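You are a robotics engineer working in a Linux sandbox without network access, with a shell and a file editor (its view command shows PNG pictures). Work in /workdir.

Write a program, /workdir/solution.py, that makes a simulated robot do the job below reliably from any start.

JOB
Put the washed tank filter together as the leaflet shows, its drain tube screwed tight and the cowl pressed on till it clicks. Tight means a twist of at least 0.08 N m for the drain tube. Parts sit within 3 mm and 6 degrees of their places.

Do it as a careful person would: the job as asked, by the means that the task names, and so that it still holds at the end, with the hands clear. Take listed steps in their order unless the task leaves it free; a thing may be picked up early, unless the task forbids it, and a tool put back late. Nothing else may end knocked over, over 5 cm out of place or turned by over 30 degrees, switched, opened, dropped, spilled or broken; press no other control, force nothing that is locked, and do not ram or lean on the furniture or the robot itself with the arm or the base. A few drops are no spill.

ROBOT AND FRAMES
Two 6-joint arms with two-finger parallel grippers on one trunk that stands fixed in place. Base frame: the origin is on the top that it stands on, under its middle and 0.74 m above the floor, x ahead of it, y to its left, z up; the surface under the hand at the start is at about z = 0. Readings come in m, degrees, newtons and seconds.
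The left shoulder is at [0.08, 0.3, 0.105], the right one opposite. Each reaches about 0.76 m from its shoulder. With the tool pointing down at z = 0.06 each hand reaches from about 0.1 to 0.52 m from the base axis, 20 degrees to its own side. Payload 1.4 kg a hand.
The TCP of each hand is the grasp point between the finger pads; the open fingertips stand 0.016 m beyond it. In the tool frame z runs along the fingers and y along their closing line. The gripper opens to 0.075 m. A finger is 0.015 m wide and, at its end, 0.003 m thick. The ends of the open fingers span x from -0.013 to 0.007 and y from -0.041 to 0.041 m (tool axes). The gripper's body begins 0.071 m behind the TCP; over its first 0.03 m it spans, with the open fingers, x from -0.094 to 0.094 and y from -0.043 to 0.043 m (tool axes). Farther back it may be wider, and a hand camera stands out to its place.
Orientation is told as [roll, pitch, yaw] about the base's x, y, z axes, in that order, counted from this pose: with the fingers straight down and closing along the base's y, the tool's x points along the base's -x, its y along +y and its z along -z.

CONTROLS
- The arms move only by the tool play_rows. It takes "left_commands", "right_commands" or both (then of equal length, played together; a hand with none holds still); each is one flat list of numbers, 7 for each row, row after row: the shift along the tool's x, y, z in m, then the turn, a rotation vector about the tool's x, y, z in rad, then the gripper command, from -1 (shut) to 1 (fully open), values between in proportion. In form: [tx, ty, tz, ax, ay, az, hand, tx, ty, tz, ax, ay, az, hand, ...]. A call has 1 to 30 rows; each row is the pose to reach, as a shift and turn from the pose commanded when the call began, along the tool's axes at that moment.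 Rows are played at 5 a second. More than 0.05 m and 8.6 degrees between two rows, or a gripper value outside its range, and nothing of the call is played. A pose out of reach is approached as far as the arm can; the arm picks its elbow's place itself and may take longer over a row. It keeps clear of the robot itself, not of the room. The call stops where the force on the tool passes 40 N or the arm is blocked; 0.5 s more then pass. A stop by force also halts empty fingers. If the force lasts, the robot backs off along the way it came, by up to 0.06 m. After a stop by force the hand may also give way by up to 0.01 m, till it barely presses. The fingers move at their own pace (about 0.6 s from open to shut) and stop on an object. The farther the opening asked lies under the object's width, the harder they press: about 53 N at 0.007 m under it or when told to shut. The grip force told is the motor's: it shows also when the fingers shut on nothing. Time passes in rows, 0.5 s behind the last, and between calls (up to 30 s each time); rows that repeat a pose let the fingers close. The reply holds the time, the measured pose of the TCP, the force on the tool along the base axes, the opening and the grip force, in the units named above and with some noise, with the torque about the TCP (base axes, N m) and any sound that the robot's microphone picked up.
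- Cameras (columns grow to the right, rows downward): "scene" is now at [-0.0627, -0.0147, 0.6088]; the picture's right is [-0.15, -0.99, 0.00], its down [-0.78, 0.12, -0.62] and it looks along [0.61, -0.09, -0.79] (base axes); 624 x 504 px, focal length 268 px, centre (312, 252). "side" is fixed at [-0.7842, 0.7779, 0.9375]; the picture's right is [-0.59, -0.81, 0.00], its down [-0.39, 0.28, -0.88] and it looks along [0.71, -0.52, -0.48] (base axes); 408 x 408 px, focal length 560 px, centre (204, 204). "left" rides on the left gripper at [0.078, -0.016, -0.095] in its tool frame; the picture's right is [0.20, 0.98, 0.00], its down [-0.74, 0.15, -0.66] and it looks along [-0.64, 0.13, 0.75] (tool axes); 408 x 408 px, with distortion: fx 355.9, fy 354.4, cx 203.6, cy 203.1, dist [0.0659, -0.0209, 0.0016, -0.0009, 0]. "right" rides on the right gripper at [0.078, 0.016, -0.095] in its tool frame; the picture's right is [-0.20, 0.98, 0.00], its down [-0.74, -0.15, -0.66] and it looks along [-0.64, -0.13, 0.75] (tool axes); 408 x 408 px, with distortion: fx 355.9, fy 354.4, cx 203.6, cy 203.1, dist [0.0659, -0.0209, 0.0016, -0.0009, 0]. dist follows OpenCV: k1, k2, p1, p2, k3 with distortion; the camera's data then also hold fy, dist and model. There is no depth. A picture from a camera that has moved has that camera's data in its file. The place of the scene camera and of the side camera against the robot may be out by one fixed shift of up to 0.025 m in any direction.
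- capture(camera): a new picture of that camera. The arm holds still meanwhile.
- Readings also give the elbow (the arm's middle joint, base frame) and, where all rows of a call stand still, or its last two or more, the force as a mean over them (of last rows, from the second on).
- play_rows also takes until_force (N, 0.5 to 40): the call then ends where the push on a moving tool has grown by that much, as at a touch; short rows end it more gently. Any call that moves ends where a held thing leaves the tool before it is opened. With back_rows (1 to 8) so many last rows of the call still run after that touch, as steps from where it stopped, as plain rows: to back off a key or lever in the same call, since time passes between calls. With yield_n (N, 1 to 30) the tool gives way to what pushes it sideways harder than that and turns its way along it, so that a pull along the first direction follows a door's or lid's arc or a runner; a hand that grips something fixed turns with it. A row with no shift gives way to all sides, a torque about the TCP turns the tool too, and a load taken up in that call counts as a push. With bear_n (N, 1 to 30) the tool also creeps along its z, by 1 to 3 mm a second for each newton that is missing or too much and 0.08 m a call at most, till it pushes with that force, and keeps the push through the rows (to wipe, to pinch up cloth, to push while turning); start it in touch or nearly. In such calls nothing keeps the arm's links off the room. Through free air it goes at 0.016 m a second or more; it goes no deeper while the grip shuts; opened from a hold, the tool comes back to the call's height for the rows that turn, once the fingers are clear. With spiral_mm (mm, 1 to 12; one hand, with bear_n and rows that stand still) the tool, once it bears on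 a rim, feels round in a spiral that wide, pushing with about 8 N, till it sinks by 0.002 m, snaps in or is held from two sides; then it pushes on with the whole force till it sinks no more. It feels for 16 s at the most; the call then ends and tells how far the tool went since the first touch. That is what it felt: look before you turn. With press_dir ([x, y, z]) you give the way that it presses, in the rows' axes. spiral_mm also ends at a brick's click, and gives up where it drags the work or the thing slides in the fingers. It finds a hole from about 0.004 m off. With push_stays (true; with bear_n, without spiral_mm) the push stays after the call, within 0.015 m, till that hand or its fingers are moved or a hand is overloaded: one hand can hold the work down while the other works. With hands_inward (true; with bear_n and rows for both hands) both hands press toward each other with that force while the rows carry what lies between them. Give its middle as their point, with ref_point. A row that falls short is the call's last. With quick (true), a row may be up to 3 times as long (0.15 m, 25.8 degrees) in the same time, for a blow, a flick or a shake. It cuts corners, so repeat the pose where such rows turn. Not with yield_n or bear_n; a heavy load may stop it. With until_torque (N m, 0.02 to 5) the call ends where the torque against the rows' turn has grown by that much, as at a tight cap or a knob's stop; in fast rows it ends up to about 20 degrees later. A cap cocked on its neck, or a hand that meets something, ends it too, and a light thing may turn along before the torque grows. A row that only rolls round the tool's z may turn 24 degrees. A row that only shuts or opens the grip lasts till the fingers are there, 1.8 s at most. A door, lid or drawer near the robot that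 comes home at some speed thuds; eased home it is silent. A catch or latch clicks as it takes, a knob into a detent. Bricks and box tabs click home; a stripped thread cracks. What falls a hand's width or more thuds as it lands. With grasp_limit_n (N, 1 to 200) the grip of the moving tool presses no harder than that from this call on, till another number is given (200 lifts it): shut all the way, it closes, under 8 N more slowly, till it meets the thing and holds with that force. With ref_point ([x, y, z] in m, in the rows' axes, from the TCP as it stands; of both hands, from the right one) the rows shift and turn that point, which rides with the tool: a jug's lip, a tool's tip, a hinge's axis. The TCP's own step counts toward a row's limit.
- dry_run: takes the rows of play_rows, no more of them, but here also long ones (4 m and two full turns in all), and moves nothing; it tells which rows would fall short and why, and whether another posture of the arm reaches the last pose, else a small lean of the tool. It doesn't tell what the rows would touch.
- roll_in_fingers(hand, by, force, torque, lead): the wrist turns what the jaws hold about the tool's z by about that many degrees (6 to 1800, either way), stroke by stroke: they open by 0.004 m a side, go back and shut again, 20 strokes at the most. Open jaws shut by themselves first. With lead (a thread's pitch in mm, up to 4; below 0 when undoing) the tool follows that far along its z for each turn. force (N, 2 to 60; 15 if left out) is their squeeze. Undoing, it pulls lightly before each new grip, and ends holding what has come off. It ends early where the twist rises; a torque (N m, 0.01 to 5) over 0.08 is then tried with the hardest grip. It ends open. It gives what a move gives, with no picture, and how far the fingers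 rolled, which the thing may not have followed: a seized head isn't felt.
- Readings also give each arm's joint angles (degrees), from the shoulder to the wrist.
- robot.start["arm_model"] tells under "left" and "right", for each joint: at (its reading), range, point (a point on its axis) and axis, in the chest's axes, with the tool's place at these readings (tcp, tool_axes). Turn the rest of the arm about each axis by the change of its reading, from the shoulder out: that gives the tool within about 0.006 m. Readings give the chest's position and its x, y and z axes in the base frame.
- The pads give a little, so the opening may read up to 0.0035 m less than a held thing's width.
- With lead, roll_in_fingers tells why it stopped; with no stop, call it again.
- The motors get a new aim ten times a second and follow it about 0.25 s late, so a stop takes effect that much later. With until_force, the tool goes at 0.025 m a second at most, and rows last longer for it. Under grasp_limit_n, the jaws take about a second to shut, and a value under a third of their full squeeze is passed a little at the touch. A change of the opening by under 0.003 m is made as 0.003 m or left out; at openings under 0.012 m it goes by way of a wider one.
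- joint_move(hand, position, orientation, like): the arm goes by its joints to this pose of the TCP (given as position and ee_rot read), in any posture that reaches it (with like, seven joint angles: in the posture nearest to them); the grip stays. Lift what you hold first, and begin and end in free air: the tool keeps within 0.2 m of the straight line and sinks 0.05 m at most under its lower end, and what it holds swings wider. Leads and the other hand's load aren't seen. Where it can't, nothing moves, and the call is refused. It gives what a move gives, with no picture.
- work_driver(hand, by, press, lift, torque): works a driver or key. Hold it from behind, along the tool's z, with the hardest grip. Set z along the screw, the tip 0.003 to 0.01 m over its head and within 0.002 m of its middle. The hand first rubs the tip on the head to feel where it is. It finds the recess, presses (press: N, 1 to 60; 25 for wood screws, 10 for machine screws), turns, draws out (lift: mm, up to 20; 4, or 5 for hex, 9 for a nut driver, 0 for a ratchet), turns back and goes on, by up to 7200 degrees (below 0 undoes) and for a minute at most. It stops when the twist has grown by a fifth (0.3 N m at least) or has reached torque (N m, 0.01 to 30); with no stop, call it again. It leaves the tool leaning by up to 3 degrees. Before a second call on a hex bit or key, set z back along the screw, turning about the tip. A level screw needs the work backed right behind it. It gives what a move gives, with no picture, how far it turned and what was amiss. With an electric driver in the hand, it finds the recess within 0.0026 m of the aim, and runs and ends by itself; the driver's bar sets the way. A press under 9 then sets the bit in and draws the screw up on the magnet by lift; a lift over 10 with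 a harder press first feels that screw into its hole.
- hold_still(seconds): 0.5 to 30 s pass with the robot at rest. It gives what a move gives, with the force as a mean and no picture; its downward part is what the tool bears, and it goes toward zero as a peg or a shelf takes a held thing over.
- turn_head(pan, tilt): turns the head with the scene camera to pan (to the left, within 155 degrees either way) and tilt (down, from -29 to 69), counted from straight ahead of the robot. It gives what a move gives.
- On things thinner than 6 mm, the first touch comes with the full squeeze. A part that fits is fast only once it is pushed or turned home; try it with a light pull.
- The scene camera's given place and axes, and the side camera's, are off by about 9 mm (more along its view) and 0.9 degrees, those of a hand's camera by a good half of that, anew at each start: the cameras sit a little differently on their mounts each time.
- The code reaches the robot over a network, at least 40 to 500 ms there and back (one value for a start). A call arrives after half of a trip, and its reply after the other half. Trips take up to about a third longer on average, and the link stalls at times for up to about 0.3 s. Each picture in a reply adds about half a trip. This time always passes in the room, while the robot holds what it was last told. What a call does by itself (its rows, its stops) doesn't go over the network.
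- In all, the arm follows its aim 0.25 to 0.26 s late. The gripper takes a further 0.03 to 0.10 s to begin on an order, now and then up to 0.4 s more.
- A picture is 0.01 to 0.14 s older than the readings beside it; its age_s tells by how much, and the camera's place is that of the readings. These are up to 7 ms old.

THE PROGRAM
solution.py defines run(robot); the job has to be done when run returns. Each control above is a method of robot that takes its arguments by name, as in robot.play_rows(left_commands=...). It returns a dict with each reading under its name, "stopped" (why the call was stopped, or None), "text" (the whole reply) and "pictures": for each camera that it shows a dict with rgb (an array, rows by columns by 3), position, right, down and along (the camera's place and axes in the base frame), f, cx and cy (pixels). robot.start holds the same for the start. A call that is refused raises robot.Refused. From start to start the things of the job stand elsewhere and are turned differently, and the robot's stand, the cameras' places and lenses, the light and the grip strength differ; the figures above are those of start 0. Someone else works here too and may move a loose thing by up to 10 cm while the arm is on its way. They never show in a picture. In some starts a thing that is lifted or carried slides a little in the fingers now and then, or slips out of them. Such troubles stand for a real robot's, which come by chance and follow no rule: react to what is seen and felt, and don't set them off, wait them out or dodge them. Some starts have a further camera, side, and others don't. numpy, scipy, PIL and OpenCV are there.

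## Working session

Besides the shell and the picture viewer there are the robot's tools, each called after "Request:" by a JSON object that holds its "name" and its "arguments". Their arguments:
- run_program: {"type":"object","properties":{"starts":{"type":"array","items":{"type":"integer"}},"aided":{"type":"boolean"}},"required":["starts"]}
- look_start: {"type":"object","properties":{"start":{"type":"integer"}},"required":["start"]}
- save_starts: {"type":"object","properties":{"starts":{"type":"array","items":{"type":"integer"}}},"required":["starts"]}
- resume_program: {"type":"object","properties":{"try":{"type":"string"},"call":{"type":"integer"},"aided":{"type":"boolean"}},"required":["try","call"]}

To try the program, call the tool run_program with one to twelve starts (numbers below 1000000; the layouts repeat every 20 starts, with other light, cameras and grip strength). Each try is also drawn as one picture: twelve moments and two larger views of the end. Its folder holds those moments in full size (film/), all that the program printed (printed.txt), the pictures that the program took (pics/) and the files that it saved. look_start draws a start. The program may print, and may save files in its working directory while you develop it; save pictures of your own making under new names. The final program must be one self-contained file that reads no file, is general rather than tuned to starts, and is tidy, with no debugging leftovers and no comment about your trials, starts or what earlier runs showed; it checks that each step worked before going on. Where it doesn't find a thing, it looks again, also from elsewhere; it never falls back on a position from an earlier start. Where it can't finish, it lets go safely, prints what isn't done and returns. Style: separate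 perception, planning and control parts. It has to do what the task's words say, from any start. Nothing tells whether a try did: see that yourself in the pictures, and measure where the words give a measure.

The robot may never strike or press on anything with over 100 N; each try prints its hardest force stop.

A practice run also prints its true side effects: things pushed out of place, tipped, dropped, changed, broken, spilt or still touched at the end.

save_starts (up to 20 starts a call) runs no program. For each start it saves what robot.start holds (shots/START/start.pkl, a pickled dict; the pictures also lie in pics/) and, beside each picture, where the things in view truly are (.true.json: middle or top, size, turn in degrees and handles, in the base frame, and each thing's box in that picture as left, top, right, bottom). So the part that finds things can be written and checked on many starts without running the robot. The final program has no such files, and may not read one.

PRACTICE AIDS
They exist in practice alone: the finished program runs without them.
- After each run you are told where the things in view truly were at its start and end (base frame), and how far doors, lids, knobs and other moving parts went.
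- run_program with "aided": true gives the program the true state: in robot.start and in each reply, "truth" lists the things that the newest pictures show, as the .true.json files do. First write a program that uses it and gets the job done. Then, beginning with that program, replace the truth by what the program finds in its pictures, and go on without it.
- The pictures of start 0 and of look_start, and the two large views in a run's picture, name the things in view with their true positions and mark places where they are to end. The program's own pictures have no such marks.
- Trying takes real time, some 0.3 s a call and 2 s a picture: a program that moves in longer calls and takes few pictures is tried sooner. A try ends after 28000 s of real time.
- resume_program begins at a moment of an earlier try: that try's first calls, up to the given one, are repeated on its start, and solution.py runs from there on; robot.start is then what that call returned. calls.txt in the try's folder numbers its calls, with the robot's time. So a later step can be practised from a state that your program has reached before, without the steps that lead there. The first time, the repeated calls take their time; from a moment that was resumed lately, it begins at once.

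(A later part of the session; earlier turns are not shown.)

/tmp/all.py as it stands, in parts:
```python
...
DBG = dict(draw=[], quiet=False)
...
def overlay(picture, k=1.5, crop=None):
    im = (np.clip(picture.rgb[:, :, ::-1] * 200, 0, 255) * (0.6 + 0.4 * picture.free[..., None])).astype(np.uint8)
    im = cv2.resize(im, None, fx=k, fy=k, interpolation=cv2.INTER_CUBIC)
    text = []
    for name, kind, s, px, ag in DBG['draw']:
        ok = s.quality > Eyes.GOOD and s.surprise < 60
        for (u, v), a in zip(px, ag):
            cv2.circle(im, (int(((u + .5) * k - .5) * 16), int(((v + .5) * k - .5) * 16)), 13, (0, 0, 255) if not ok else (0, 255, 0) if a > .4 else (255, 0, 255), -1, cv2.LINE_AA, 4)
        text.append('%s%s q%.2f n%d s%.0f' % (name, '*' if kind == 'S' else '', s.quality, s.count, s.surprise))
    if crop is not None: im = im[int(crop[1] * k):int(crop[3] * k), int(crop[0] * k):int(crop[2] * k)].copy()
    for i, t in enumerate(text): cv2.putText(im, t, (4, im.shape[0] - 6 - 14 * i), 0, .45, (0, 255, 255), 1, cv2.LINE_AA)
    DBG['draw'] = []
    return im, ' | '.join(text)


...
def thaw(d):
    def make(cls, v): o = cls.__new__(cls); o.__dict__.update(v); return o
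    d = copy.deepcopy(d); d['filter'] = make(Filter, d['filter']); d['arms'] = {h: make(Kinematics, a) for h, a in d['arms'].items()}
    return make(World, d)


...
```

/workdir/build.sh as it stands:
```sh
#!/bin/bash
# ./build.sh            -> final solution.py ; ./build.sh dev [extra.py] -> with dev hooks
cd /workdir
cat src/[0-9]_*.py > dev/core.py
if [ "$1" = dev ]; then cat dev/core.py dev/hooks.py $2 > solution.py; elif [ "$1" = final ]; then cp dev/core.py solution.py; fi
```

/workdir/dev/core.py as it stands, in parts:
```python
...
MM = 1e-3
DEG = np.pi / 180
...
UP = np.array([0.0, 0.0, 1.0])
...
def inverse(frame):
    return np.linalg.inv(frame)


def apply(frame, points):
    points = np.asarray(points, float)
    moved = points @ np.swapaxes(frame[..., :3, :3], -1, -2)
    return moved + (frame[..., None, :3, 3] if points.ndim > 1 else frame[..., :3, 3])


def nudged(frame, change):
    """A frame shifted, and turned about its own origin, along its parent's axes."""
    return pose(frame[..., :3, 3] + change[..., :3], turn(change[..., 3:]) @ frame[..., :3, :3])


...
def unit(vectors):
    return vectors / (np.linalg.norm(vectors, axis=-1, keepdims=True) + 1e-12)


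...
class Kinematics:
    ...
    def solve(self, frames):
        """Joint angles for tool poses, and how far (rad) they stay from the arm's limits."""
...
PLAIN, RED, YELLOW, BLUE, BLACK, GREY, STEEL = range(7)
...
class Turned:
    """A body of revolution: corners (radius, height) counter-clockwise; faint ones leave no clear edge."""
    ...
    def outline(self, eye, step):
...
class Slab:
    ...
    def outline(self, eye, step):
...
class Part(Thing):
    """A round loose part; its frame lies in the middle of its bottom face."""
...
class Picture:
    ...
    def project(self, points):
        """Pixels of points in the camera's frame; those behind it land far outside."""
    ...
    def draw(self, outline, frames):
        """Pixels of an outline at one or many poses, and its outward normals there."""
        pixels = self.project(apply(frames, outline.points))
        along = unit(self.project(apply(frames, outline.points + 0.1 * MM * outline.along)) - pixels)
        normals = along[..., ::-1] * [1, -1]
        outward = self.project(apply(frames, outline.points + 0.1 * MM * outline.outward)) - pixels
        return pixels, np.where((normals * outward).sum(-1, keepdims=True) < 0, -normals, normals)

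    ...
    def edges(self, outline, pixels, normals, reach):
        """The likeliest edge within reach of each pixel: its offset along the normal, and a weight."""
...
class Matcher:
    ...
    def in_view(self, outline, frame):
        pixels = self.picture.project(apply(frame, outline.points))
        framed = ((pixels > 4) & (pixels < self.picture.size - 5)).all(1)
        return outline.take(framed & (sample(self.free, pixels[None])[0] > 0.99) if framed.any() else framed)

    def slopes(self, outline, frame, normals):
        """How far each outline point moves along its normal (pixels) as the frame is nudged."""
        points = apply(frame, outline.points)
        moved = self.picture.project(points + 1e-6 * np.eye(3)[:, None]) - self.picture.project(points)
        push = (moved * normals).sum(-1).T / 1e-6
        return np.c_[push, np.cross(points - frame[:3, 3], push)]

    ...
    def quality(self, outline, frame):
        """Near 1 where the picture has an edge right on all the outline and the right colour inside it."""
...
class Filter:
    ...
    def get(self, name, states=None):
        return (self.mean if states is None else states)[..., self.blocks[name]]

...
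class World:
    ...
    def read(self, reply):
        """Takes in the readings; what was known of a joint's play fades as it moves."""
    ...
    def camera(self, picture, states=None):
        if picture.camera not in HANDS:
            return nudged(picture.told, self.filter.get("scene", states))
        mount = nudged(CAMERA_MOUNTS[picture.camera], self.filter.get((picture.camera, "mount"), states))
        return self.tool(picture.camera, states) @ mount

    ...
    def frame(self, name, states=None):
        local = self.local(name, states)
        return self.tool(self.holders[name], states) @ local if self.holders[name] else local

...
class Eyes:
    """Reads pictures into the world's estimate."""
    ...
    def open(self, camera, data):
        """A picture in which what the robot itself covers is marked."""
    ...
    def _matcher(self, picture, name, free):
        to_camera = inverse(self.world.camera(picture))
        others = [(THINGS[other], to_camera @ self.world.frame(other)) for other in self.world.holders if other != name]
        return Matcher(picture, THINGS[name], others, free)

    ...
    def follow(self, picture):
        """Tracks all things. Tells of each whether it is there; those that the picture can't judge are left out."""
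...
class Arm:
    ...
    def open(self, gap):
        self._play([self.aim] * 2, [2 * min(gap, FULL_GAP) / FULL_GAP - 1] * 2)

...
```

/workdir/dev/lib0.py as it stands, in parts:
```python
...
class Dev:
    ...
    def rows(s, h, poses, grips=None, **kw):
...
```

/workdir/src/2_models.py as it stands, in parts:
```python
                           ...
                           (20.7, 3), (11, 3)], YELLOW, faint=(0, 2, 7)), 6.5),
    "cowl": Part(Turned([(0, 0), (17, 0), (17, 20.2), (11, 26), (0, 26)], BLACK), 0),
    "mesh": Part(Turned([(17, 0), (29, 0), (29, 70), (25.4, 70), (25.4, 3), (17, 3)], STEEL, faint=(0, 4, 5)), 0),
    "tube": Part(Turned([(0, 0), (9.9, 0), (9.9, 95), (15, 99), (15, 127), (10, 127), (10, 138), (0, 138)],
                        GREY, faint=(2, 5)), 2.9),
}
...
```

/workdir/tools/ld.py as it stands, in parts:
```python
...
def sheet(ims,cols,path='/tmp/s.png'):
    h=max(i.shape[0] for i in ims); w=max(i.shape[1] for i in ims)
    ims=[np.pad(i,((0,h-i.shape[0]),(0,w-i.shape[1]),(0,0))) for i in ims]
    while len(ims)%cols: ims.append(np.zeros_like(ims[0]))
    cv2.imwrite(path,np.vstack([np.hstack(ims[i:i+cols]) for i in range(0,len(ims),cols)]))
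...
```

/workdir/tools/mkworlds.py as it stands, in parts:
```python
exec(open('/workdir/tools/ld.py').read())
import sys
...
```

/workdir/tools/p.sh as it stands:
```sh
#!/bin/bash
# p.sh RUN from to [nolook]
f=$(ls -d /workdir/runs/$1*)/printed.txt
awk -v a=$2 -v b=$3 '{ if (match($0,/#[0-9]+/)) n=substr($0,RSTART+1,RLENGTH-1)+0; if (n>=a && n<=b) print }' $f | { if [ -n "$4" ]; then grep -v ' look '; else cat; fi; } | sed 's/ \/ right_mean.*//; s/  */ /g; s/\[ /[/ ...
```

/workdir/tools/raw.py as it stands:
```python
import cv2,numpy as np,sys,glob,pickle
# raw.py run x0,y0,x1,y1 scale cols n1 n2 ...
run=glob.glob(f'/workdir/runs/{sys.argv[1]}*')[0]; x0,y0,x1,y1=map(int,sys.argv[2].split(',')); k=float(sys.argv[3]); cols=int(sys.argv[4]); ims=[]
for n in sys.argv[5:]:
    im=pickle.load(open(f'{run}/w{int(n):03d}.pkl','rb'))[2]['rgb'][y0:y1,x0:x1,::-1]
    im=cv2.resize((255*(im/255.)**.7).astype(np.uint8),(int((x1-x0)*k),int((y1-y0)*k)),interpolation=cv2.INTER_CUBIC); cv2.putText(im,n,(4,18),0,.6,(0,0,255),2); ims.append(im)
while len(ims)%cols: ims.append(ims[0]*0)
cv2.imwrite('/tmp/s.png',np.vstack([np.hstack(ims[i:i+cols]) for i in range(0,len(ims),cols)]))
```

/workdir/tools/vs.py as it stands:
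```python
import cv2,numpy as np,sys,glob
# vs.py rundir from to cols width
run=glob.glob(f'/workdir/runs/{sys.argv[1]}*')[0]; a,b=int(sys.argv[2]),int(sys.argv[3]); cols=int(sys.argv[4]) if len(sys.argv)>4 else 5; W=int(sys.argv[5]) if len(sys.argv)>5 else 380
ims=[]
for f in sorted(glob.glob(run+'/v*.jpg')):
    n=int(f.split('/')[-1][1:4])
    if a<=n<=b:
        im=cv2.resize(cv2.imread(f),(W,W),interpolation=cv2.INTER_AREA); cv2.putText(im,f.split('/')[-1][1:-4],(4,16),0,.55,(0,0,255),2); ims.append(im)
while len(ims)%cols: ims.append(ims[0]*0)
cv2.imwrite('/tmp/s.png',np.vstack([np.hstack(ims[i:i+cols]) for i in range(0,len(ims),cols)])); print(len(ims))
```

```bash
cd /workdir && W=230 tools/p.sh 018 0 1000 | grep -v "basket on\|mesh on";  python3 tools/vs.py 018 0 400 5 340
```

```text
 #302 left move(1) -> True at [315.06 146.75 177.34] miss [-1.6 0.67 -6.31 0.81 1.49 -1.37] F [-1.8, 0.3, -1.8] gap 44.3 0.0
 #303 look left corr [-0.36 -0.61 -0.15]: basket q0.83 n157 s1 | board q0.93 n78 s3 | sump q0.66 n108 s2 | tube q0.75 n94 s0 | mesh q0.78 n75 s1 | cowl q0.83 n52 s1
 tube on sump [0.37 0.07 13.97] axis [0.14 -0.2] 
GRASP cowl left tilt 25 h 6 q [-56.14 28.05 92.58 33.98 -0.13 -0.1] 0.3s
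 #304 left open(1) -> None at [314.07 145.58 177.2] F [0.6, 1.1, -1.2] gap 52.2 0.1
 #306 left travel(2) -> True at [294.52 -52.65 78.] miss [-2.51 0.62 -0.6 0.06 0.2 -0.56] F [1.2, -0.3, -1.6] gap 52.2 0.1
 #307 look left corr [-0.88 0.39 -0.52]: board q0.86 n152 s2 | cowl q0.77 n111 s1
 #308 left move(1) -> True at [308.24 -68.83 43.89] miss [1.35 -1.03 2.33 -0.17 -0.21 0.41] F [0.3, -1.0, 1.4] gap 52.2 0.1
 #309 look left corr [0.93 0.99 0.14]: board q0.89 n131 s6 | cowl q0.75 n135 s4
 #310 left move(1) -> True at [309.07 -73.03 27.67] miss [-1.16 -0.24 -1.24 -0.12 0.26 -0.13] F [-1.8, 3.3, -0.8] gap 52.2 0.0
 #311 left settle(1) -> True at [310.27 -72.51 28.57] miss [0.05 0.28 -0.34 0.03 0.05 -0.02] F [-1.6, 1.6, -0.6] gap 52.2 0.0
 #312 look left corr [-0.62 -0.5 0.18]: board q0.88 n118 s3 | cowl q0.71 n146 s4
 #313 left shut(1) -> None at [309.54 -73.22 28.84] F [0.2, 1.1, 0.1] gap 33.1 32.0
 #314 look left corr [0.03 0.08 0.05]: board q0.90 n114 s2 | cowl q0.85 n96 s1
 cowl on sump [0.87 -207.59 7.64] axis [-0.35 0.49] in hand [1.97 0.11 22.38] axis [-0.42 0. -0.91]
 #315 left move(1) -> True at [310.55 -73.44 62.67] miss [0.98 -0.3 -1.22 -0. 0.01 -0.01] F [2.5, -3.3, 2.2] gap 33.1 32.0
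 #316 look left corr [-0.05 -0.23 -0.12]: board q0.85 n104 s0 | cowl q0.90 n96 s0
 cowl on sump [1.87 -208.33 41.17] axis [-0.28 0.46] in hand [1.79 0.12 22.62] axis [-0.42 0. -0.91]
 #318 left travel(2) -> True at [307.97 130.88 195.43] miss [-0.31 -0.66 -0.12 0.2 0.15 -0.07] F [1.6, -2.7, 1.9] gap 33.1 32.0
 #319 look left corr [-0.98 -0.52 -0.26]: basket q0.87 n88 s1 | board q0.85 n87 s3 | cowl q0.90 n96 s0 | tube q0.72 n93 s2
 cowl on sump [-0.57 -1.69 173.44] axis [0.4 -0.23] in hand [1.73 0.14 22.69] axis [-0.42 0. -0.91]
 tube on sump [0.35 0.3 14.56] axis [0.19 -0.02] 
 #320 left move(1) -> True at [307.68 131.99 179.74] miss [-0.59 -0.38 0.49 -0.02 -0.14 -0.03] F [-3.3, 3.2, -5.5] gap 33.1 32.1
 #321 look left corr [0.71 0.8 0.06]: basket q0.85 n146 s10 | board q0.86 n90 s1 | cowl q0.81 n96 s0 | tube q0.74 n76 s1 | mesh q0.94 n19 s0
 cowl on sump [1.1 0.65 158.1] axis [0.01 0.04] in hand [1.7 0.16 22.74] axis [-0.42 0. -0.91]
 tube on sump [0.33 0.28 14.67] axis [0.23 0.02] 
 #324 left settle(3) -> True at [308.26 132.82 177.17] miss [-0. 0.34 -0.22 0.06 0.08 -0.1] F [0.9, -0.9, 1.0] gap 33.1 31.8
 #325 look left corr [-0.19 -0.34 -0.07]: basket q0.86 n157 s1 | board q0.83 n90 s0 | cowl q0.80 n96 s0 | tube q0.69 n69 s1 | mesh q0.70 n23 s0
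 cowl on sump [0.69 0.3 155.35] axis [0.38 0.02] in hand [1.68 0.17 22.77] axis [-0.42 0. -0.91]
 tube on sump [0.28 0.28 14.77] axis [0.26 0.05] 
 #325 left settle(0) -> True at [308.07 132.48 177.1] miss [-0.19 -0.11 -0.4 0.03 0.11 -0.13] F [0.9, -0.9, 1.0] gap 33.1 31.8
CHECKPOINT 325 cowl hovering
 #326 left move(1) -> True at [309.11 132.41 168.68] miss [0.92 -0.18 0.18 -0.08 -0.27 0.01] F [2.0, -0.9, 2.3] gap 33.1 32.3
 #327 look left corr [0.05 -0.1 -0.12]: basket q0.84 n171 s0 | board q0.86 n90 s1 | cowl q0.81 n95 s0 | tube q0.75 n64 s1 | mesh q0.74 n33 s0 | sump q0.36 n14 s0
 cowl on sump [1.91 0.11 146.88] axis [-0.01 0.15] in hand [1.72 0.16 22.73] axis [-0.42 0. -0.91]
 tube on sump [0.22 0.28 14.89] axis [0.27 0.09] 
 pressed: tip [0.44 -0.13 147.89] F [1.95, -0.44, 7.42] [2.5, -1.6, 7.5] T [0.02, 0.1, -0.03] lag [0.22 0.86 1.39 1.25 0.16 0.05]
 pressed: tip [1.41 -0.09 148.84] F None [2.1, -1.4, 2.1] T [0.0, 0.07, 0.01] lag [-0.06 0.09 0.06 0.15 0.08 -0.05]
 #329 left press(2) -> False at [309.6 131.66 164.24] miss [1.42 -1.01 0.64 0.02 -0.33 -0.04] F [2.1, -1.4, 2.1] gap 33.1 31.4
 part 5 False [2.37 -0.52 142.57] axis [-0.05 0.06]
 pressed: tip [0.41 0.33 147.28] F [0.53, -1.14, 10.84] [0.4, -0.1, 10.4] T [0.08, 0.08, 0.03] lag [0.08 2.23 2.18 2.81 0.08 0.01]
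 pressed: tip [1.33 0.28 148.85] F None [-2.2, 1.7, -1.7] T [0.0, -0.08, 0.02] lag [-0.12 0.08 0.21 0.02 -0.05 -0.11]
 #331 left press(2) -> False at [309.5 132.09 164.22] miss [1.33 -0.58 0.62 -0.24 -0.4 -0.05] F [-2.2, 1.7, -1.7] gap 33.1 32.5
 part 10 False [2.3 -0.18 142.57] axis [-0.13 0.32]
 pressed: tip [-0.27 -0.23 146.12] F [-1.66, 1.04, 14.32] [-2.1, 1.7, 15.4] T [-0.02, 0.05, 0.01] lag [0.07 3.14 3.39 3.92 -0.08 0.06]
 pressed: tip [1.39 0.06 148.76] F None [-2.7, 1.7, -2.7] T [-0.03, -0.13, 0.12] lag [-0.19 0.15 0.34 0.01 0.07 -0.09]
 #333 left press(2) -> False at [309.59 131.88 164.15] miss [1.42 -0.79 0.54 -0.25 -0.28 0.01] F [-2.7, 1.7, -2.7] gap 33.1 31.6
 part 15 False [2.35 -0.4 142.48] axis [-0. 0.34]
 pressed: tip [-1.12 0.26 143.09] F [-1.95, 0.89, 17.97] [-1.7, 1.0, 17.7] T [0.06, 0.03, 0.01] lag [0. 4.15 4.11 5.32 -0.19 0.]
 pressed: tip [0.79 -0.28 147.56] F None [0.7, 0.2, 4.2] T [-0.03, -0.08, -0.06] lag [0.13 0.43 0.38 0.18 0.4 0.1]
 #335 left press(2) -> False at [308.95 131.53 162.94] miss [0.77 -1.14 -0.67 -0.2 -0.42 -0.01] F [0.7, 0.2, 4.2] gap 33.1 31.8
 part 20 False [1.76 -0.73 141.29] axis [-0.15 0.29]
 pressed: tip [-2.93 1.37 139.02] F [-1.67, 0.44, 22.72] [-1.2, 0.8, 23.0] T [0.06, 0.03, -0.04] lag [0.08 4.93 4.92 6.36 -0.17 0.03]
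 pressed: tip [0.56 -0.56 147.16] F None [-2.6, 1.4, 1.2] T [0.04, 0.04, 0.02] lag [0.21 0.77 0.69 0.42 0.42 0.06]
 #337 left press(2) -> False at [308.72 131.25 162.54] miss [0.55 -1.42 -1.07 -0.18 -0.43 -0.08] F [-2.6, 1.4, 1.2] gap 33.1 31.7
 part 25 False [1.54 -1.01 140.89] axis [-0.16 0.27]
 pressed: tip [-3.43 1.48 138.13] F [-2.51, 0.8, 26.61] [-3.0, 1.3, 25.3] T [0.1, 0.0, 0.07] lag [0.06 6.15 5.83 7.75 -0.24 0.02]
 pressed: tip [0.68 -0.47 147.26] F None [0.5, 0.8, 4.3] T [0.13, -0.02, -0.03] lag [0.19 0.73 0.92 0.33 0.46 -0.05]
 #339 left press(2) -> False at [308.83 131.36 162.62] miss [0.65 -1.31 -0.98 -0.23 -0.53 -0.18] F [0.5, 0.8, 4.3] gap 33.1 31.5
 part 30 False [1.67 -0.93 140.99] axis [-0.25 0.31]
 #340 look left corr [0.98 0.86 0.05]: basket q0.86 n185 s1 | board q0.86 n92 s1 | cowl q0.85 n95 s0 | tube q0.75 n54 s0 | mesh q0.72 n43 s0 | sump q0.44 n14 s0
 cowl on sump [2.68 -0.06 141.13] axis [-0.44 0.51] in hand [1.66 0.17 22.66] axis [-0.42 0. -0.91]
 tube on sump [0.18 0.25 14.96] axis [0.28 0.14] 
CHECKPOINT 340 cowl pressed
 #341 left open(1) -> None at [309.8 133.01 162.68] F [0.7, -0.2, 0.1] gap 51.8 0.1
 #342 look left corr [-0.26 -0.5 -0.15]: basket q0.83 n186 s10 | board q0.83 n92 s2 | cowl q0.88 n143 s0 | tube q0.75 n52 s1 | mesh q0.74 n45 s1 | sump q0.35 n16 s0
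 cowl on sump [2.39 0.09 141.43] axis [-0.09 0.43] 
 tube on sump [0.17 0.23 15.] axis [0.27 0.16] 
 #343 left move(1) -> True at [289.77 144.65 212.32] miss [-0.07 -0.7 0.07 -0.18 0.04 -0.08] F [-0.7, 0.5, -0.6] gap 51.8 0.1
 #344 look left corr [-0.28 -0.54 -0.33]: basket q0.86 n118 s4 | board q0.87 n83 s0 | cowl q0.88 n111 s1 | tube q0.76 n40 s1
 cowl on sump [2.23 0.19 141.44] axis [-0.09 0.42] 
 tube on sump [0.17 0.23 15.03] axis [0.27 0.18] 
 #345 left travel(1) -> True at [255.35 339.94 190.79] miss [-0.28 -1.44 0.79 0. -0.12 -0.43] F [2.6, 0.2, 4.8] gap 51.8 0.0
 #346 look scene corr None: board q0.91 n133 s0 | basket q0.79 n85 s1 | sump q0.48 n147 s0 | cowl q0.78 n56 s2 | mesh q0.45 n55 s0 | tube q0.57 n28 s0
 cowl on sump [1.86 0.34 141.6] axis [-0.11 0.42] 
 tube on sump [0.19 0.2 14.97] axis [0.26 0.17] 
CHECKPOINT 346 cowl put
15
```

View /tmp/s.png

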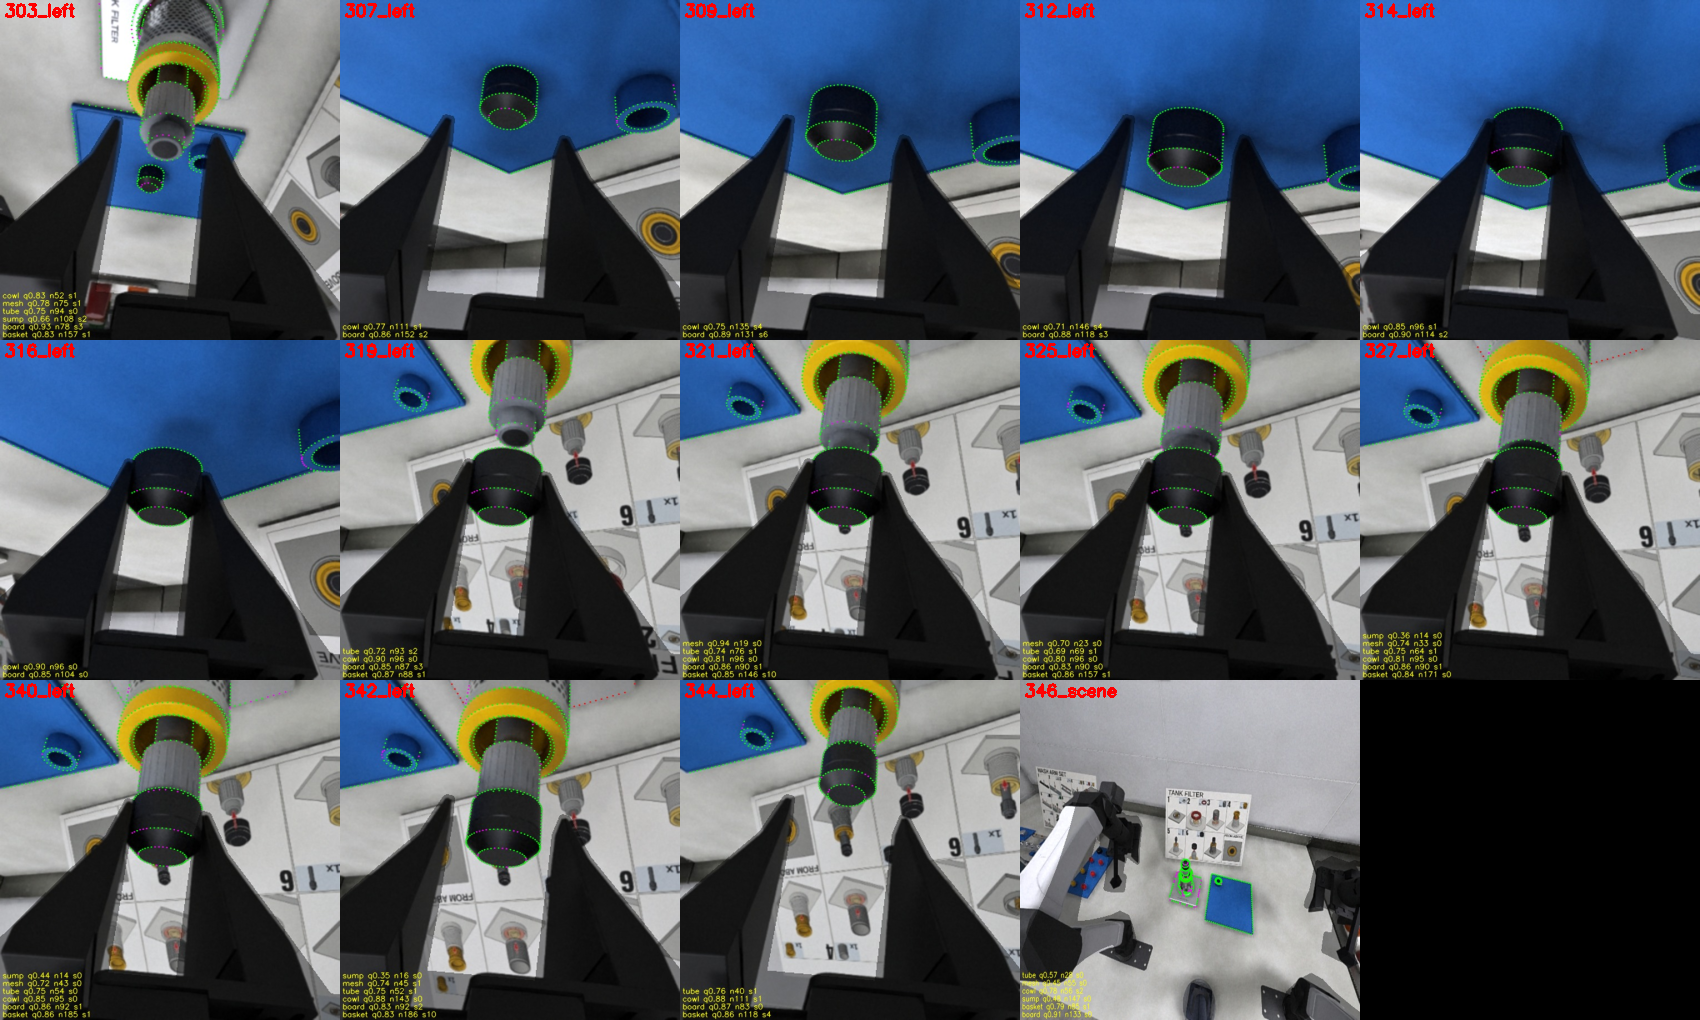

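```bash
cd /workdir && python3 tools/raw.py 018 120,20,340,260 2.6 3 319 325 327 340 342 344; python3 - <<'EOF'
import pickle
L=pickle.load(open('/workdir/runs/018_start5/log.pkl','rb'))['calls']
for i,c in enumerate(L):
    if c and 326<=i+1<=343 and c[0]=='play_rows':
        t=c[2]['text']; print(i+1,[l for l in t.split('\n') if not l.startswith(('left_','right_','left j','right j','chest','head'))], [k for k in c[2] if not k.startswith(('left','right'))])
EOF
```

```text
326 ['clock: 457.4'] ['stopped', 'text', 'clock', 'chest position', 'chest axes', 'head pan, tilt']
328 ['clock: 459.7'] ['stopped', 'text', 'clock', 'chest position', 'chest axes', 'head pan, tilt']
329 ['clock: 460.9'] ['stopped', 'text', 'clock', 'chest position', 'chest axes', 'head pan, tilt']
330 ['clock: 463.3'] ['stopped', 'text', 'clock', 'chest position', 'chest axes', 'head pan, tilt']
331 ['clock: 464.5'] ['stopped', 'text', 'clock', 'chest position', 'chest axes', 'head pan, tilt']
332 ['clock: 467.3'] ['stopped', 'text', 'clock', 'chest position', 'chest axes', 'head pan, tilt']
333 ['clock: 468.4'] ['stopped', 'text', 'clock', 'chest position', 'chest axes', 'head pan, tilt']
334 ['clock: 471.5', 'heard: snap'] ['stopped', 'text', 'clock', 'chest position', 'chest axes', 'head pan, tilt', 'heard']
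335 ['clock: 472.7'] ['stopped', 'text', 'clock', 'chest position', 'chest axes', 'head pan, tilt']
336 ['clock: 476.1'] ['stopped', 'text', 'clock', 'chest position', 'chest axes', 'head pan, tilt']
337 ['clock: 477.3'] ['stopped', 'text', 'clock', 'chest position', 'chest axes', 'head pan, tilt']
338 ['clock: 481.1'] ['stopped', 'text', 'clock', 'chest position', 'chest axes', 'head pan, tilt']
339 ['clock: 482.3'] ['stopped', 'text', 'clock', 'chest position', 'chest axes', 'head pan, tilt']
341 ['clock: 484.3'] ['stopped', 'text', 'clock', 'chest position', 'chest axes', 'head pan, tilt']
343 ['clock: 486.9'] ['stopped', 'text', 'clock', 'chest position', 'chest axes', 'head pan, tilt']
```

View /tmp/s.png

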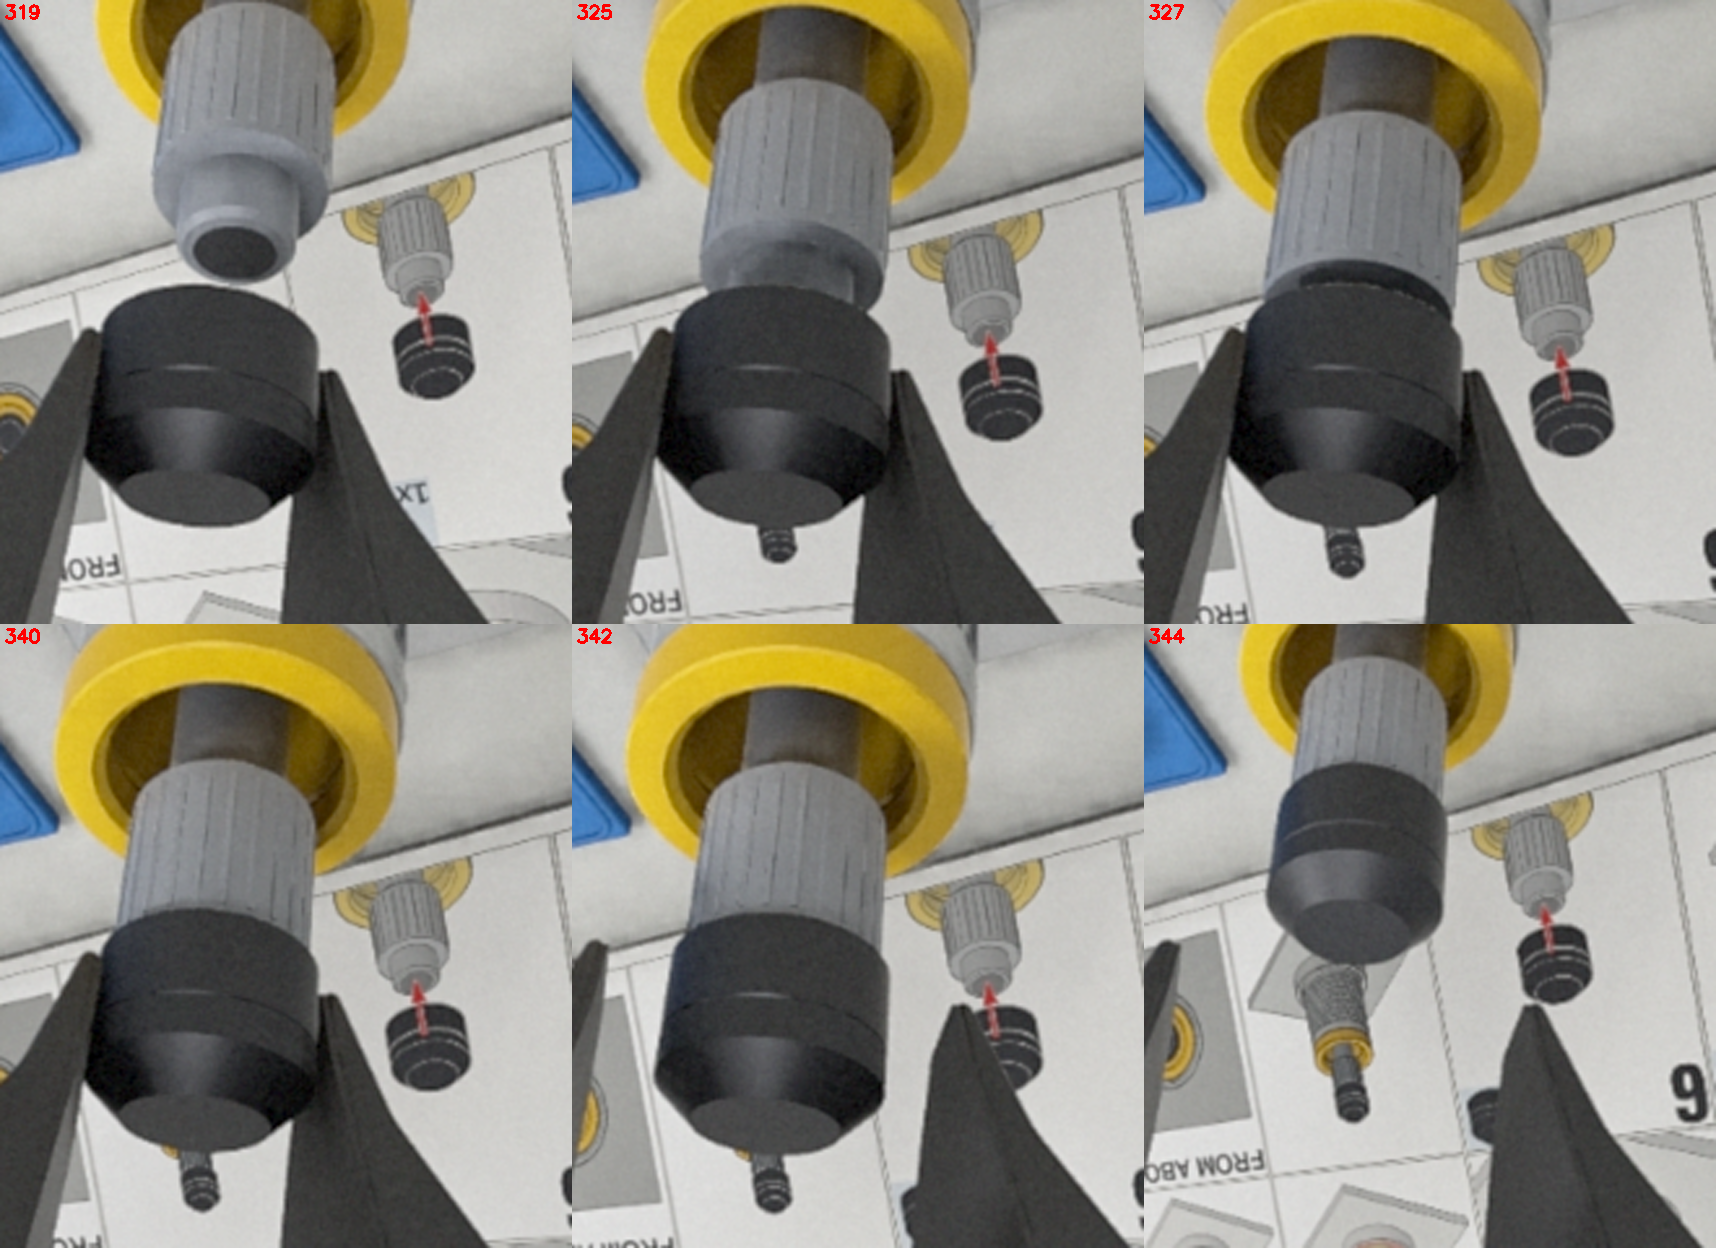

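```bash
cd /workdir
python3 - <<'EOF'
import pickle,glob
for f in sorted(glob.glob('/workdir/runs/01*/log.pkl')):
    try: L=pickle.load(open(f,'rb'))['calls']
    except Exception as e: print(f,e); continue
    for i,c in enumerate(L):
        if c and isinstance(c,tuple) and ('heard' in c[2] or c[2].get('stopped')): print(f[-19:-8],i+1,c[0],repr(c[2].get('heard')),c[2].get('stopped'))
EOF
cat > tools/zoom.py <<'EOF'
# zoom.py thing scale half run:n ...   -> overlay of the refit outline on raw crops
exec(open('/workdir/tools/ld.py').read())
import sys,glob
name=sys.argv[1]; k=float(sys.argv[2]); half=int(sys.argv[3]); zc=float(sys.argv[4]); ims=[]
for spec in sys.argv[5:]:
    run,n=spec.split(':'); d,cam,pic=pickle.load(open(glob.glob(f'/workdir/runs/{run}*/w{int(n):03d}.pkl')[0],'rb'))
    w=thaw(d); e=Eyes(w); p=e.open(cam,pic); DBG['draw']=[]; e.follow(p)
    im=(255*(pic['rgb'][:,:,::-1]/255.)**.6).astype(np.uint8)
    c=p.project(apply(inverse(w.camera(p))@w.frame(name),[0,0,zc*MM])); x0,y0=np.clip((c-half).astype(int),0,p.size-2*half)
    im=cv2.resize(im[y0:y0+2*half,x0:x0+2*half],None,fx=k,fy=k,interpolation=cv2.INTER_CUBIC)
    for nm,kind,s,px,ag in DBG['draw']:
        if nm.startswith(name):
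            for (u,v),a in zip(px,ag): cv2.circle(im,(int(((u-x0+.5)*k-.5)*16),int(((v-y0+.5)*k-.5)*16)),20,(0,255,0) if a>.4 else (255,0,255),-1,cv2.LINE_AA,4)
            cv2.putText(im,'%s q%.2f'%(spec,s.quality),(4,18),0,.6,(0,0,255),2)
    ims.append(im)
sheet(ims,3)
EOF
python3 tools/zoom.py tube 4 70 120 018:303 018:319 018:321 015:166 015:131 015:133
```

```text
/012_start5 18 play_rows None stopped in row 7 (left hand): the held thing left the tool; the commanded pose is now the measured one
/014_start5 121 play_rows None stopped in row 7 (left hand): the held thing left the tool; the commanded pose is now the measured one
/018_start5 334 play_rows 'snap' None
```

View /tmp/s.png

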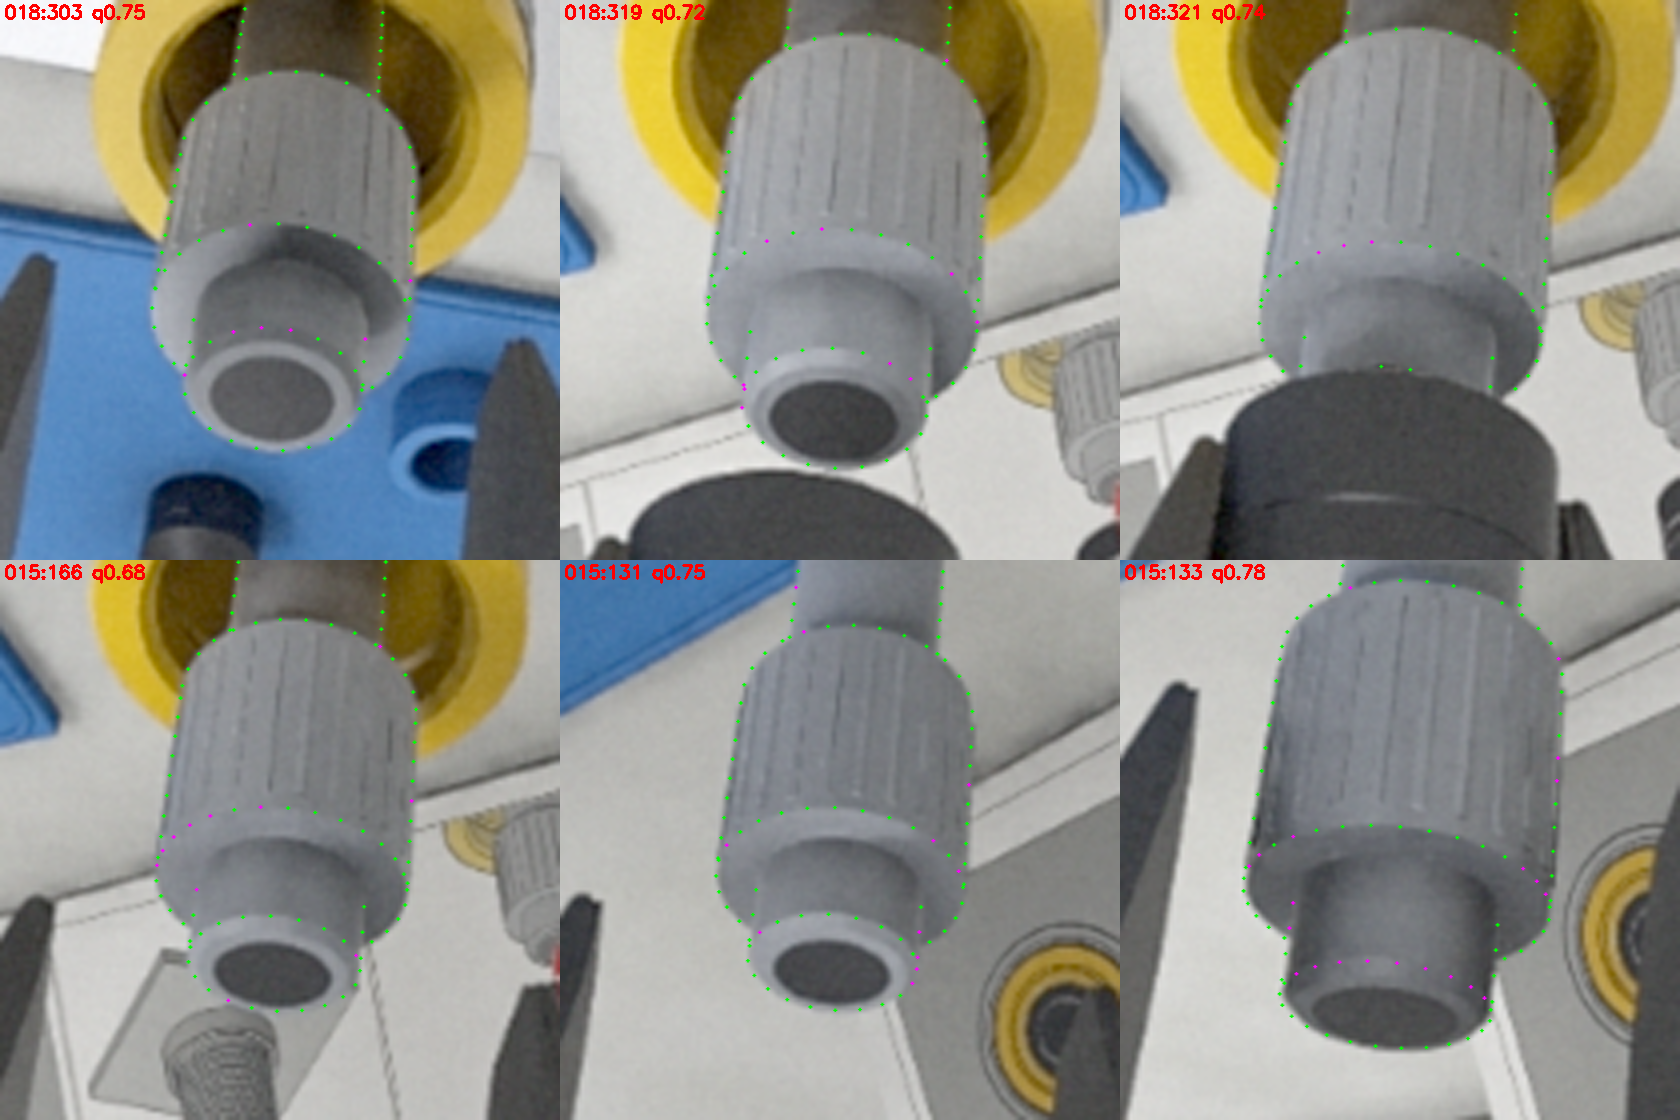

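```bash
cd /workdir && cat > tools/fitprofile.py <<'EOF'
exec(open('/workdir/tools/ld.py').read())
import sys,glob
def fit(name, corners, tint, faint, specs, free):
    data=[]
    for spec in specs:
        run,n=spec.split(':'); d,cam,pic=pickle.load(open(glob.glob(f'/workdir/runs/{run}*/w{int(n):03d}.pkl')[0],'rb'))
        w=thaw(d); e=Eyes(w); p=e.open(cam,pic); e.follow(p)
        m=e._matcher(p,name,p.free); data.append([p,m,inverse(w.camera(p))@w.frame(name)])
    corners=np.array(corners,float)
    for it in range(6):
        shape=Turned(corners,tint,faint); rows=[]; rhs=[]; N=len(free)+6*len(data); qs=[]
        for k,(p,m,f) in enumerate(data):
            m.thing=Part(shape,0); o=m.in_view(m.outline(f,m.others),f); px,nm=p.draw(o,f); off,wt=p.edges(o,px,nm,2.5); qs.append(m.quality(o,f))
            S=m.slopes(o,f,nm); rad=np.hypot(*o.points[:,:2].T); J=np.zeros((len(px),N)); J[:,len(free)+6*k:len(free)+6*k+6]=S
            for j,(idx,ax) in enumerate(free):
                d=np.c_[unit(o.points[:,:2]),0*rad] if ax==0 else np.tile(UP,(len(px),1))
                on=np.zeros(len(px),bool)
                for i in idx: on|=(abs(rad-corners[i,0]*MM)<1e-6)&((abs(o.points[:,2]-corners[i,1]*MM)<1e-6)|((ax==0)&(len(idx)>1)))
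                J[:,j]=on*((d@f[:3,:3].T)*S[:,:3]).sum(1)*MM
            wt=wt/(1+(off/.8)**2); rows.append(J*wt[:,None]); rhs.append(off*wt)
        A=np.vstack(rows); b=np.concatenate(rhs); P=np.diag(np.r_[np.full(len(free),.3),np.tile([1/(1*MM)]*3+[1/(.5*DEG)]*3,len(data))]**2)
        x=np.linalg.solve(A.T@A/.1+P,A.T@b/.1)
        for j,(idx,ax) in enumerate(free):
            for i in idx: corners[i,ax]+=x[j]
        for k in range(len(data)): data[k][2]=nudged(data[k][2],x[len(free)+6*k:len(free)+6*k+6])
        print(np.round(corners,1).tolist(),'q',np.mean(qs).round(3),'rms',np.sqrt((b**2).mean()).round(3))
    print(np.sqrt(np.diag(np.linalg.inv(A.T@A/.1+P)))[:len(free)], np.array(qs))
fit('tube',[(0,0),(9.9,0),(9.9,95),(15,99),(15,127),(10,127),(10,136.5),(8.7,138),(7,138),(0,138)],GREY,(2,5),
    '018:303 018:319 018:321 015:166 015:131 015:133 015:136 015:143 015:145 015:164 016:167 016:176 016:178 016:188 016:190 017:245 017:267'.split(),
    [((1,2),0),((3,4),0),((3,),1),((4,5),1),((5,6),0),((6,),1),((7,),0),((8,),0)])
fit('cowl',[(0,0),(17,0),(17,20.2),(11,26),(0,26)],BLACK,(),'018:303 018:307 018:309 018:312 018:314 018:319 018:342 018:344'.split(),[((1,2),0),((2,),1),((3,),0),((3,4),1)])
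EOF
python3 tools/fitprofile.py
```

```text
[[0.0, 0.0], [10.0, 0.0], [10.0, 95.0], [15.0, 99.1], [15.0, 127.0], [10.0, 127.0], [10.0, 136.5], [8.6, 138.0], [7.1, 138.0], [0.0, 138.0]] q 0.549 rms 0.252
[[0.0, 0.0], [10.0, 0.0], [10.0, 95.0], [15.0, 99.2], [15.0, 127.0], [10.0, 127.0], [10.0, 136.4], [8.5, 138.0], [7.2, 138.0], [0.0, 138.0]] q 0.578 rms 0.235
[[0.0, 0.0], [9.9, 0.0], [9.9, 95.0], [15.0, 99.3], [15.0, 126.9], [10.0, 126.9], [10.0, 136.4], [8.4, 138.0], [7.3, 138.0], [0.0, 138.0]] q 0.591 rms 0.23
[[0.0, 0.0], [9.9, 0.0], [9.9, 95.0], [15.0, 99.3], [15.0, 126.9], [10.0, 126.9], [10.0, 136.4], [8.4, 138.0], [7.4, 138.0], [0.0, 138.0]] q 0.598 rms 0.232
[[0.0, 0.0], [9.9, 0.0], [9.9, 95.0], [15.0, 99.4], [15.0, 126.8], [9.9, 126.8], [9.9, 136.5], [8.4, 138.0], [7.5, 138.0], [0.0, 138.0]] q 0.601 rms 0.234
[[0.0, 0.0], [9.9, 0.0], [9.9, 95.0], [14.9, 99.5], [14.9, 126.8], [9.9, 126.8], [9.9, 136.6], [8.3, 138.0], [7.6, 138.0], [0.0, 138.0]] q 0.606 rms 0.237
[0.01 0.02 0.04 0.02 0.02 0.05 0.02 0.03] [0.71 0.73 0.79 0.69 0.75 0.71 0.72 0.71 0.69 0.54 0.67 0.47 0.45 0.44 0.48 0.33 0.42]
[[0.0, 0.0], [17.1, 0.0], [17.1, 19.8], [11.1, 26.0], [0.0, 26.0]] q 0.804 rms 0.247
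[[0.0, 0.0], [17.1, 0.0], [17.1, 19.8], [11.2, 26.0], [0.0, 26.0]] q 0.863 rms 0.176
[[0.0, 0.0], [17.1, 0.0], [17.1, 19.8], [11.2, 26.1], [0.0, 26.1]] q 0.872 rms 0.173
[[0.0, 0.0], [17.1, 0.0], [17.1, 19.8], [11.2, 26.1], [0.0, 26.1]] q 0.876 rms 0.175
[[0.0, 0.0], [17.2, 0.0], [17.2, 19.9], [11.2, 26.2], [0.0, 26.2]] q 0.876 rms 0.175
[[0.0, 0.0], [17.2, 0.0], [17.2, 19.9], [11.3, 26.2], [0.0, 26.2]] q 0.877 rms 0.174
[0.02 0.03 0.02 0.03] [0.89 0.88 0.85 0.81 0.88 0.92 0.89 0.89]
```

```bash
cd /workdir && python3 - <<'EOF'
src=open('tools/fitprofile.py').read().split("fit('tube'")[0]
exec(src)
S='018:303 018:319 018:321 015:166 015:131 015:133 015:136 015:143 015:145 015:164 016:167 016:176 016:178 016:188 016:190 017:245 017:267 017:301'.split()
fit('tube',[(0,0),(9.9,0),(9.9,95),(15,99),(15,127),(10,127),(10,136.5),(8.5,138),(7.2,138),(0,138)],GREY,(2,5,7),S,[((3,),1),((4,5),1),((6,),1),((8,),0)])
fit('tube',[(0,0),(9.9,0),(9.9,95),(15,99),(15,127),(10,127),(10,138),(0,138)],GREY,(2,5),S,[((3,),1),((4,5),1)])
EOF
```

```text
[[0.0, 0.0], [9.9, 0.0], [9.9, 95.0], [15.0, 99.2], [15.0, 127.0], [10.0, 127.0], [10.0, 136.5], [8.5, 138.0], [7.3, 138.0], [0.0, 138.0]] q 0.582 rms 0.255
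[[0.0, 0.0], [9.9, 0.0], [9.9, 95.0], [15.0, 99.3], [15.0, 126.9], [10.0, 126.9], [10.0, 136.6], [8.5, 138.0], [7.3, 138.0], [0.0, 138.0]] q 0.619 rms 0.237
[[0.0, 0.0], [9.9, 0.0], [9.9, 95.0], [15.0, 99.4], [15.0, 126.9], [10.0, 126.9], [10.0, 136.7], [8.5, 138.0], [7.4, 138.0], [0.0, 138.0]] q 0.633 rms 0.235
[[0.0, 0.0], [9.9, 0.0], [9.9, 95.0], [15.0, 99.4], [15.0, 126.9], [10.0, 126.9], [10.0, 136.9], [8.5, 138.0], [7.4, 138.0], [0.0, 138.0]] q 0.641 rms 0.236
[[0.0, 0.0], [9.9, 0.0], [9.9, 95.0], [15.0, 99.5], [15.0, 126.9], [10.0, 126.9], [10.0, 137.1], [8.5, 138.0], [7.5, 138.0], [0.0, 138.0]] q 0.638 rms 0.238
[[0.0, 0.0], [9.9, 0.0], [9.9, 95.0], [15.0, 99.5], [15.0, 126.9], [10.0, 126.9], [10.0, 137.3], [8.5, 138.0], [7.5, 138.0], [0.0, 138.0]] q 0.642 rms 0.24
[0.03 0.02 0.03 0.03] [0.77 0.74 0.78 0.7  0.78 0.77 0.78 0.77 0.75 0.58 0.72 0.54 0.55 0.49 0.59 0.41 0.48 0.36]
[[0.0, 0.0], [9.9, 0.0], [9.9, 95.0], [15.0, 99.2], [15.0, 127.1], [10.0, 127.1], [10.0, 138.0], [0.0, 138.0]] q 0.611 rms 0.268
[[0.0, 0.0], [9.9, 0.0], [9.9, 95.0], [15.0, 99.4], [15.0, 127.2], [10.0, 127.2], [10.0, 138.0], [0.0, 138.0]] q 0.641 rms 0.251
[[0.0, 0.0], [9.9, 0.0], [9.9, 95.0], [15.0, 99.6], [15.0, 127.2], [10.0, 127.2], [10.0, 138.0], [0.0, 138.0]] q 0.652 rms 0.248
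[[0.0, 0.0], [9.9, 0.0], [9.9, 95.0], [15.0, 99.7], [15.0, 127.2], [10.0, 127.2], [10.0, 138.0], [0.0, 138.0]] q 0.659 rms 0.247
[[0.0, 0.0], [9.9, 0.0], [9.9, 95.0], [15.0, 99.7], [15.0, 127.3], [10.0, 127.3], [10.0, 138.0], [0.0, 138.0]] q 0.659 rms 0.244
[[0.0, 0.0], [9.9, 0.0], [9.9, 95.0], [15.0, 99.8], [15.0, 127.3], [10.0, 127.3], [10.0, 138.0], [0.0, 138.0]] q 0.657 rms 0.243
[0.03 0.02] [0.79 0.77 0.78 0.71 0.8  0.79 0.78 0.78 0.75 0.63 0.77 0.56 0.53 0.5  0.57 0.43 0.52 0.37]
```

```bash
cd /workdir && python3 - <<'EOF'
import re
p='src/2_models.py'; s=open(p).read()
s=s.replace("""    "cowl": Part(Turned([(0, 0), (17, 0), (17, 20.2), (11, 26), (0, 26)], BLACK), 0),""","""    "cowl": Part(Turned([(0, 0), (17, 0), (17, 19.7), (11.1, 26), (0, 26)], BLACK), 0),""")
s=s.replace("""(9.9, 95), (15, 99), (15, 127), (10, 127), (10, 138), (0, 138)],
                        GREY, faint=(2, 5)), 2.9),""","""(9.9, 95), (15, 99.5), (15, 127), (10, 127), (10, 137.2), (8.5, 138),
                         (7.4, 138), (0, 138)], GREY, faint=(2, 5, 7)), 2.9),""")
open(p,'w').write(s)
EOF
cat > dev/x6.py <<'EOF'

def _run(robot):
    print('start truth', robot.start.get('truth'))
    for cam in ('scene', 'left', 'side'):
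        try:
            r = robot.capture(camera=cam); print(cam, [k for k in r], r.get('truth'))
        except Exception as e: print(cam, e)
    r = robot.turn_head(pan=10, tilt=56); print(r.get('truth'))
    r = robot.capture(camera='scene'); print(r.get('truth'))
EOF
./build.sh dev dev/x6.py
```

```text
(no output)
```

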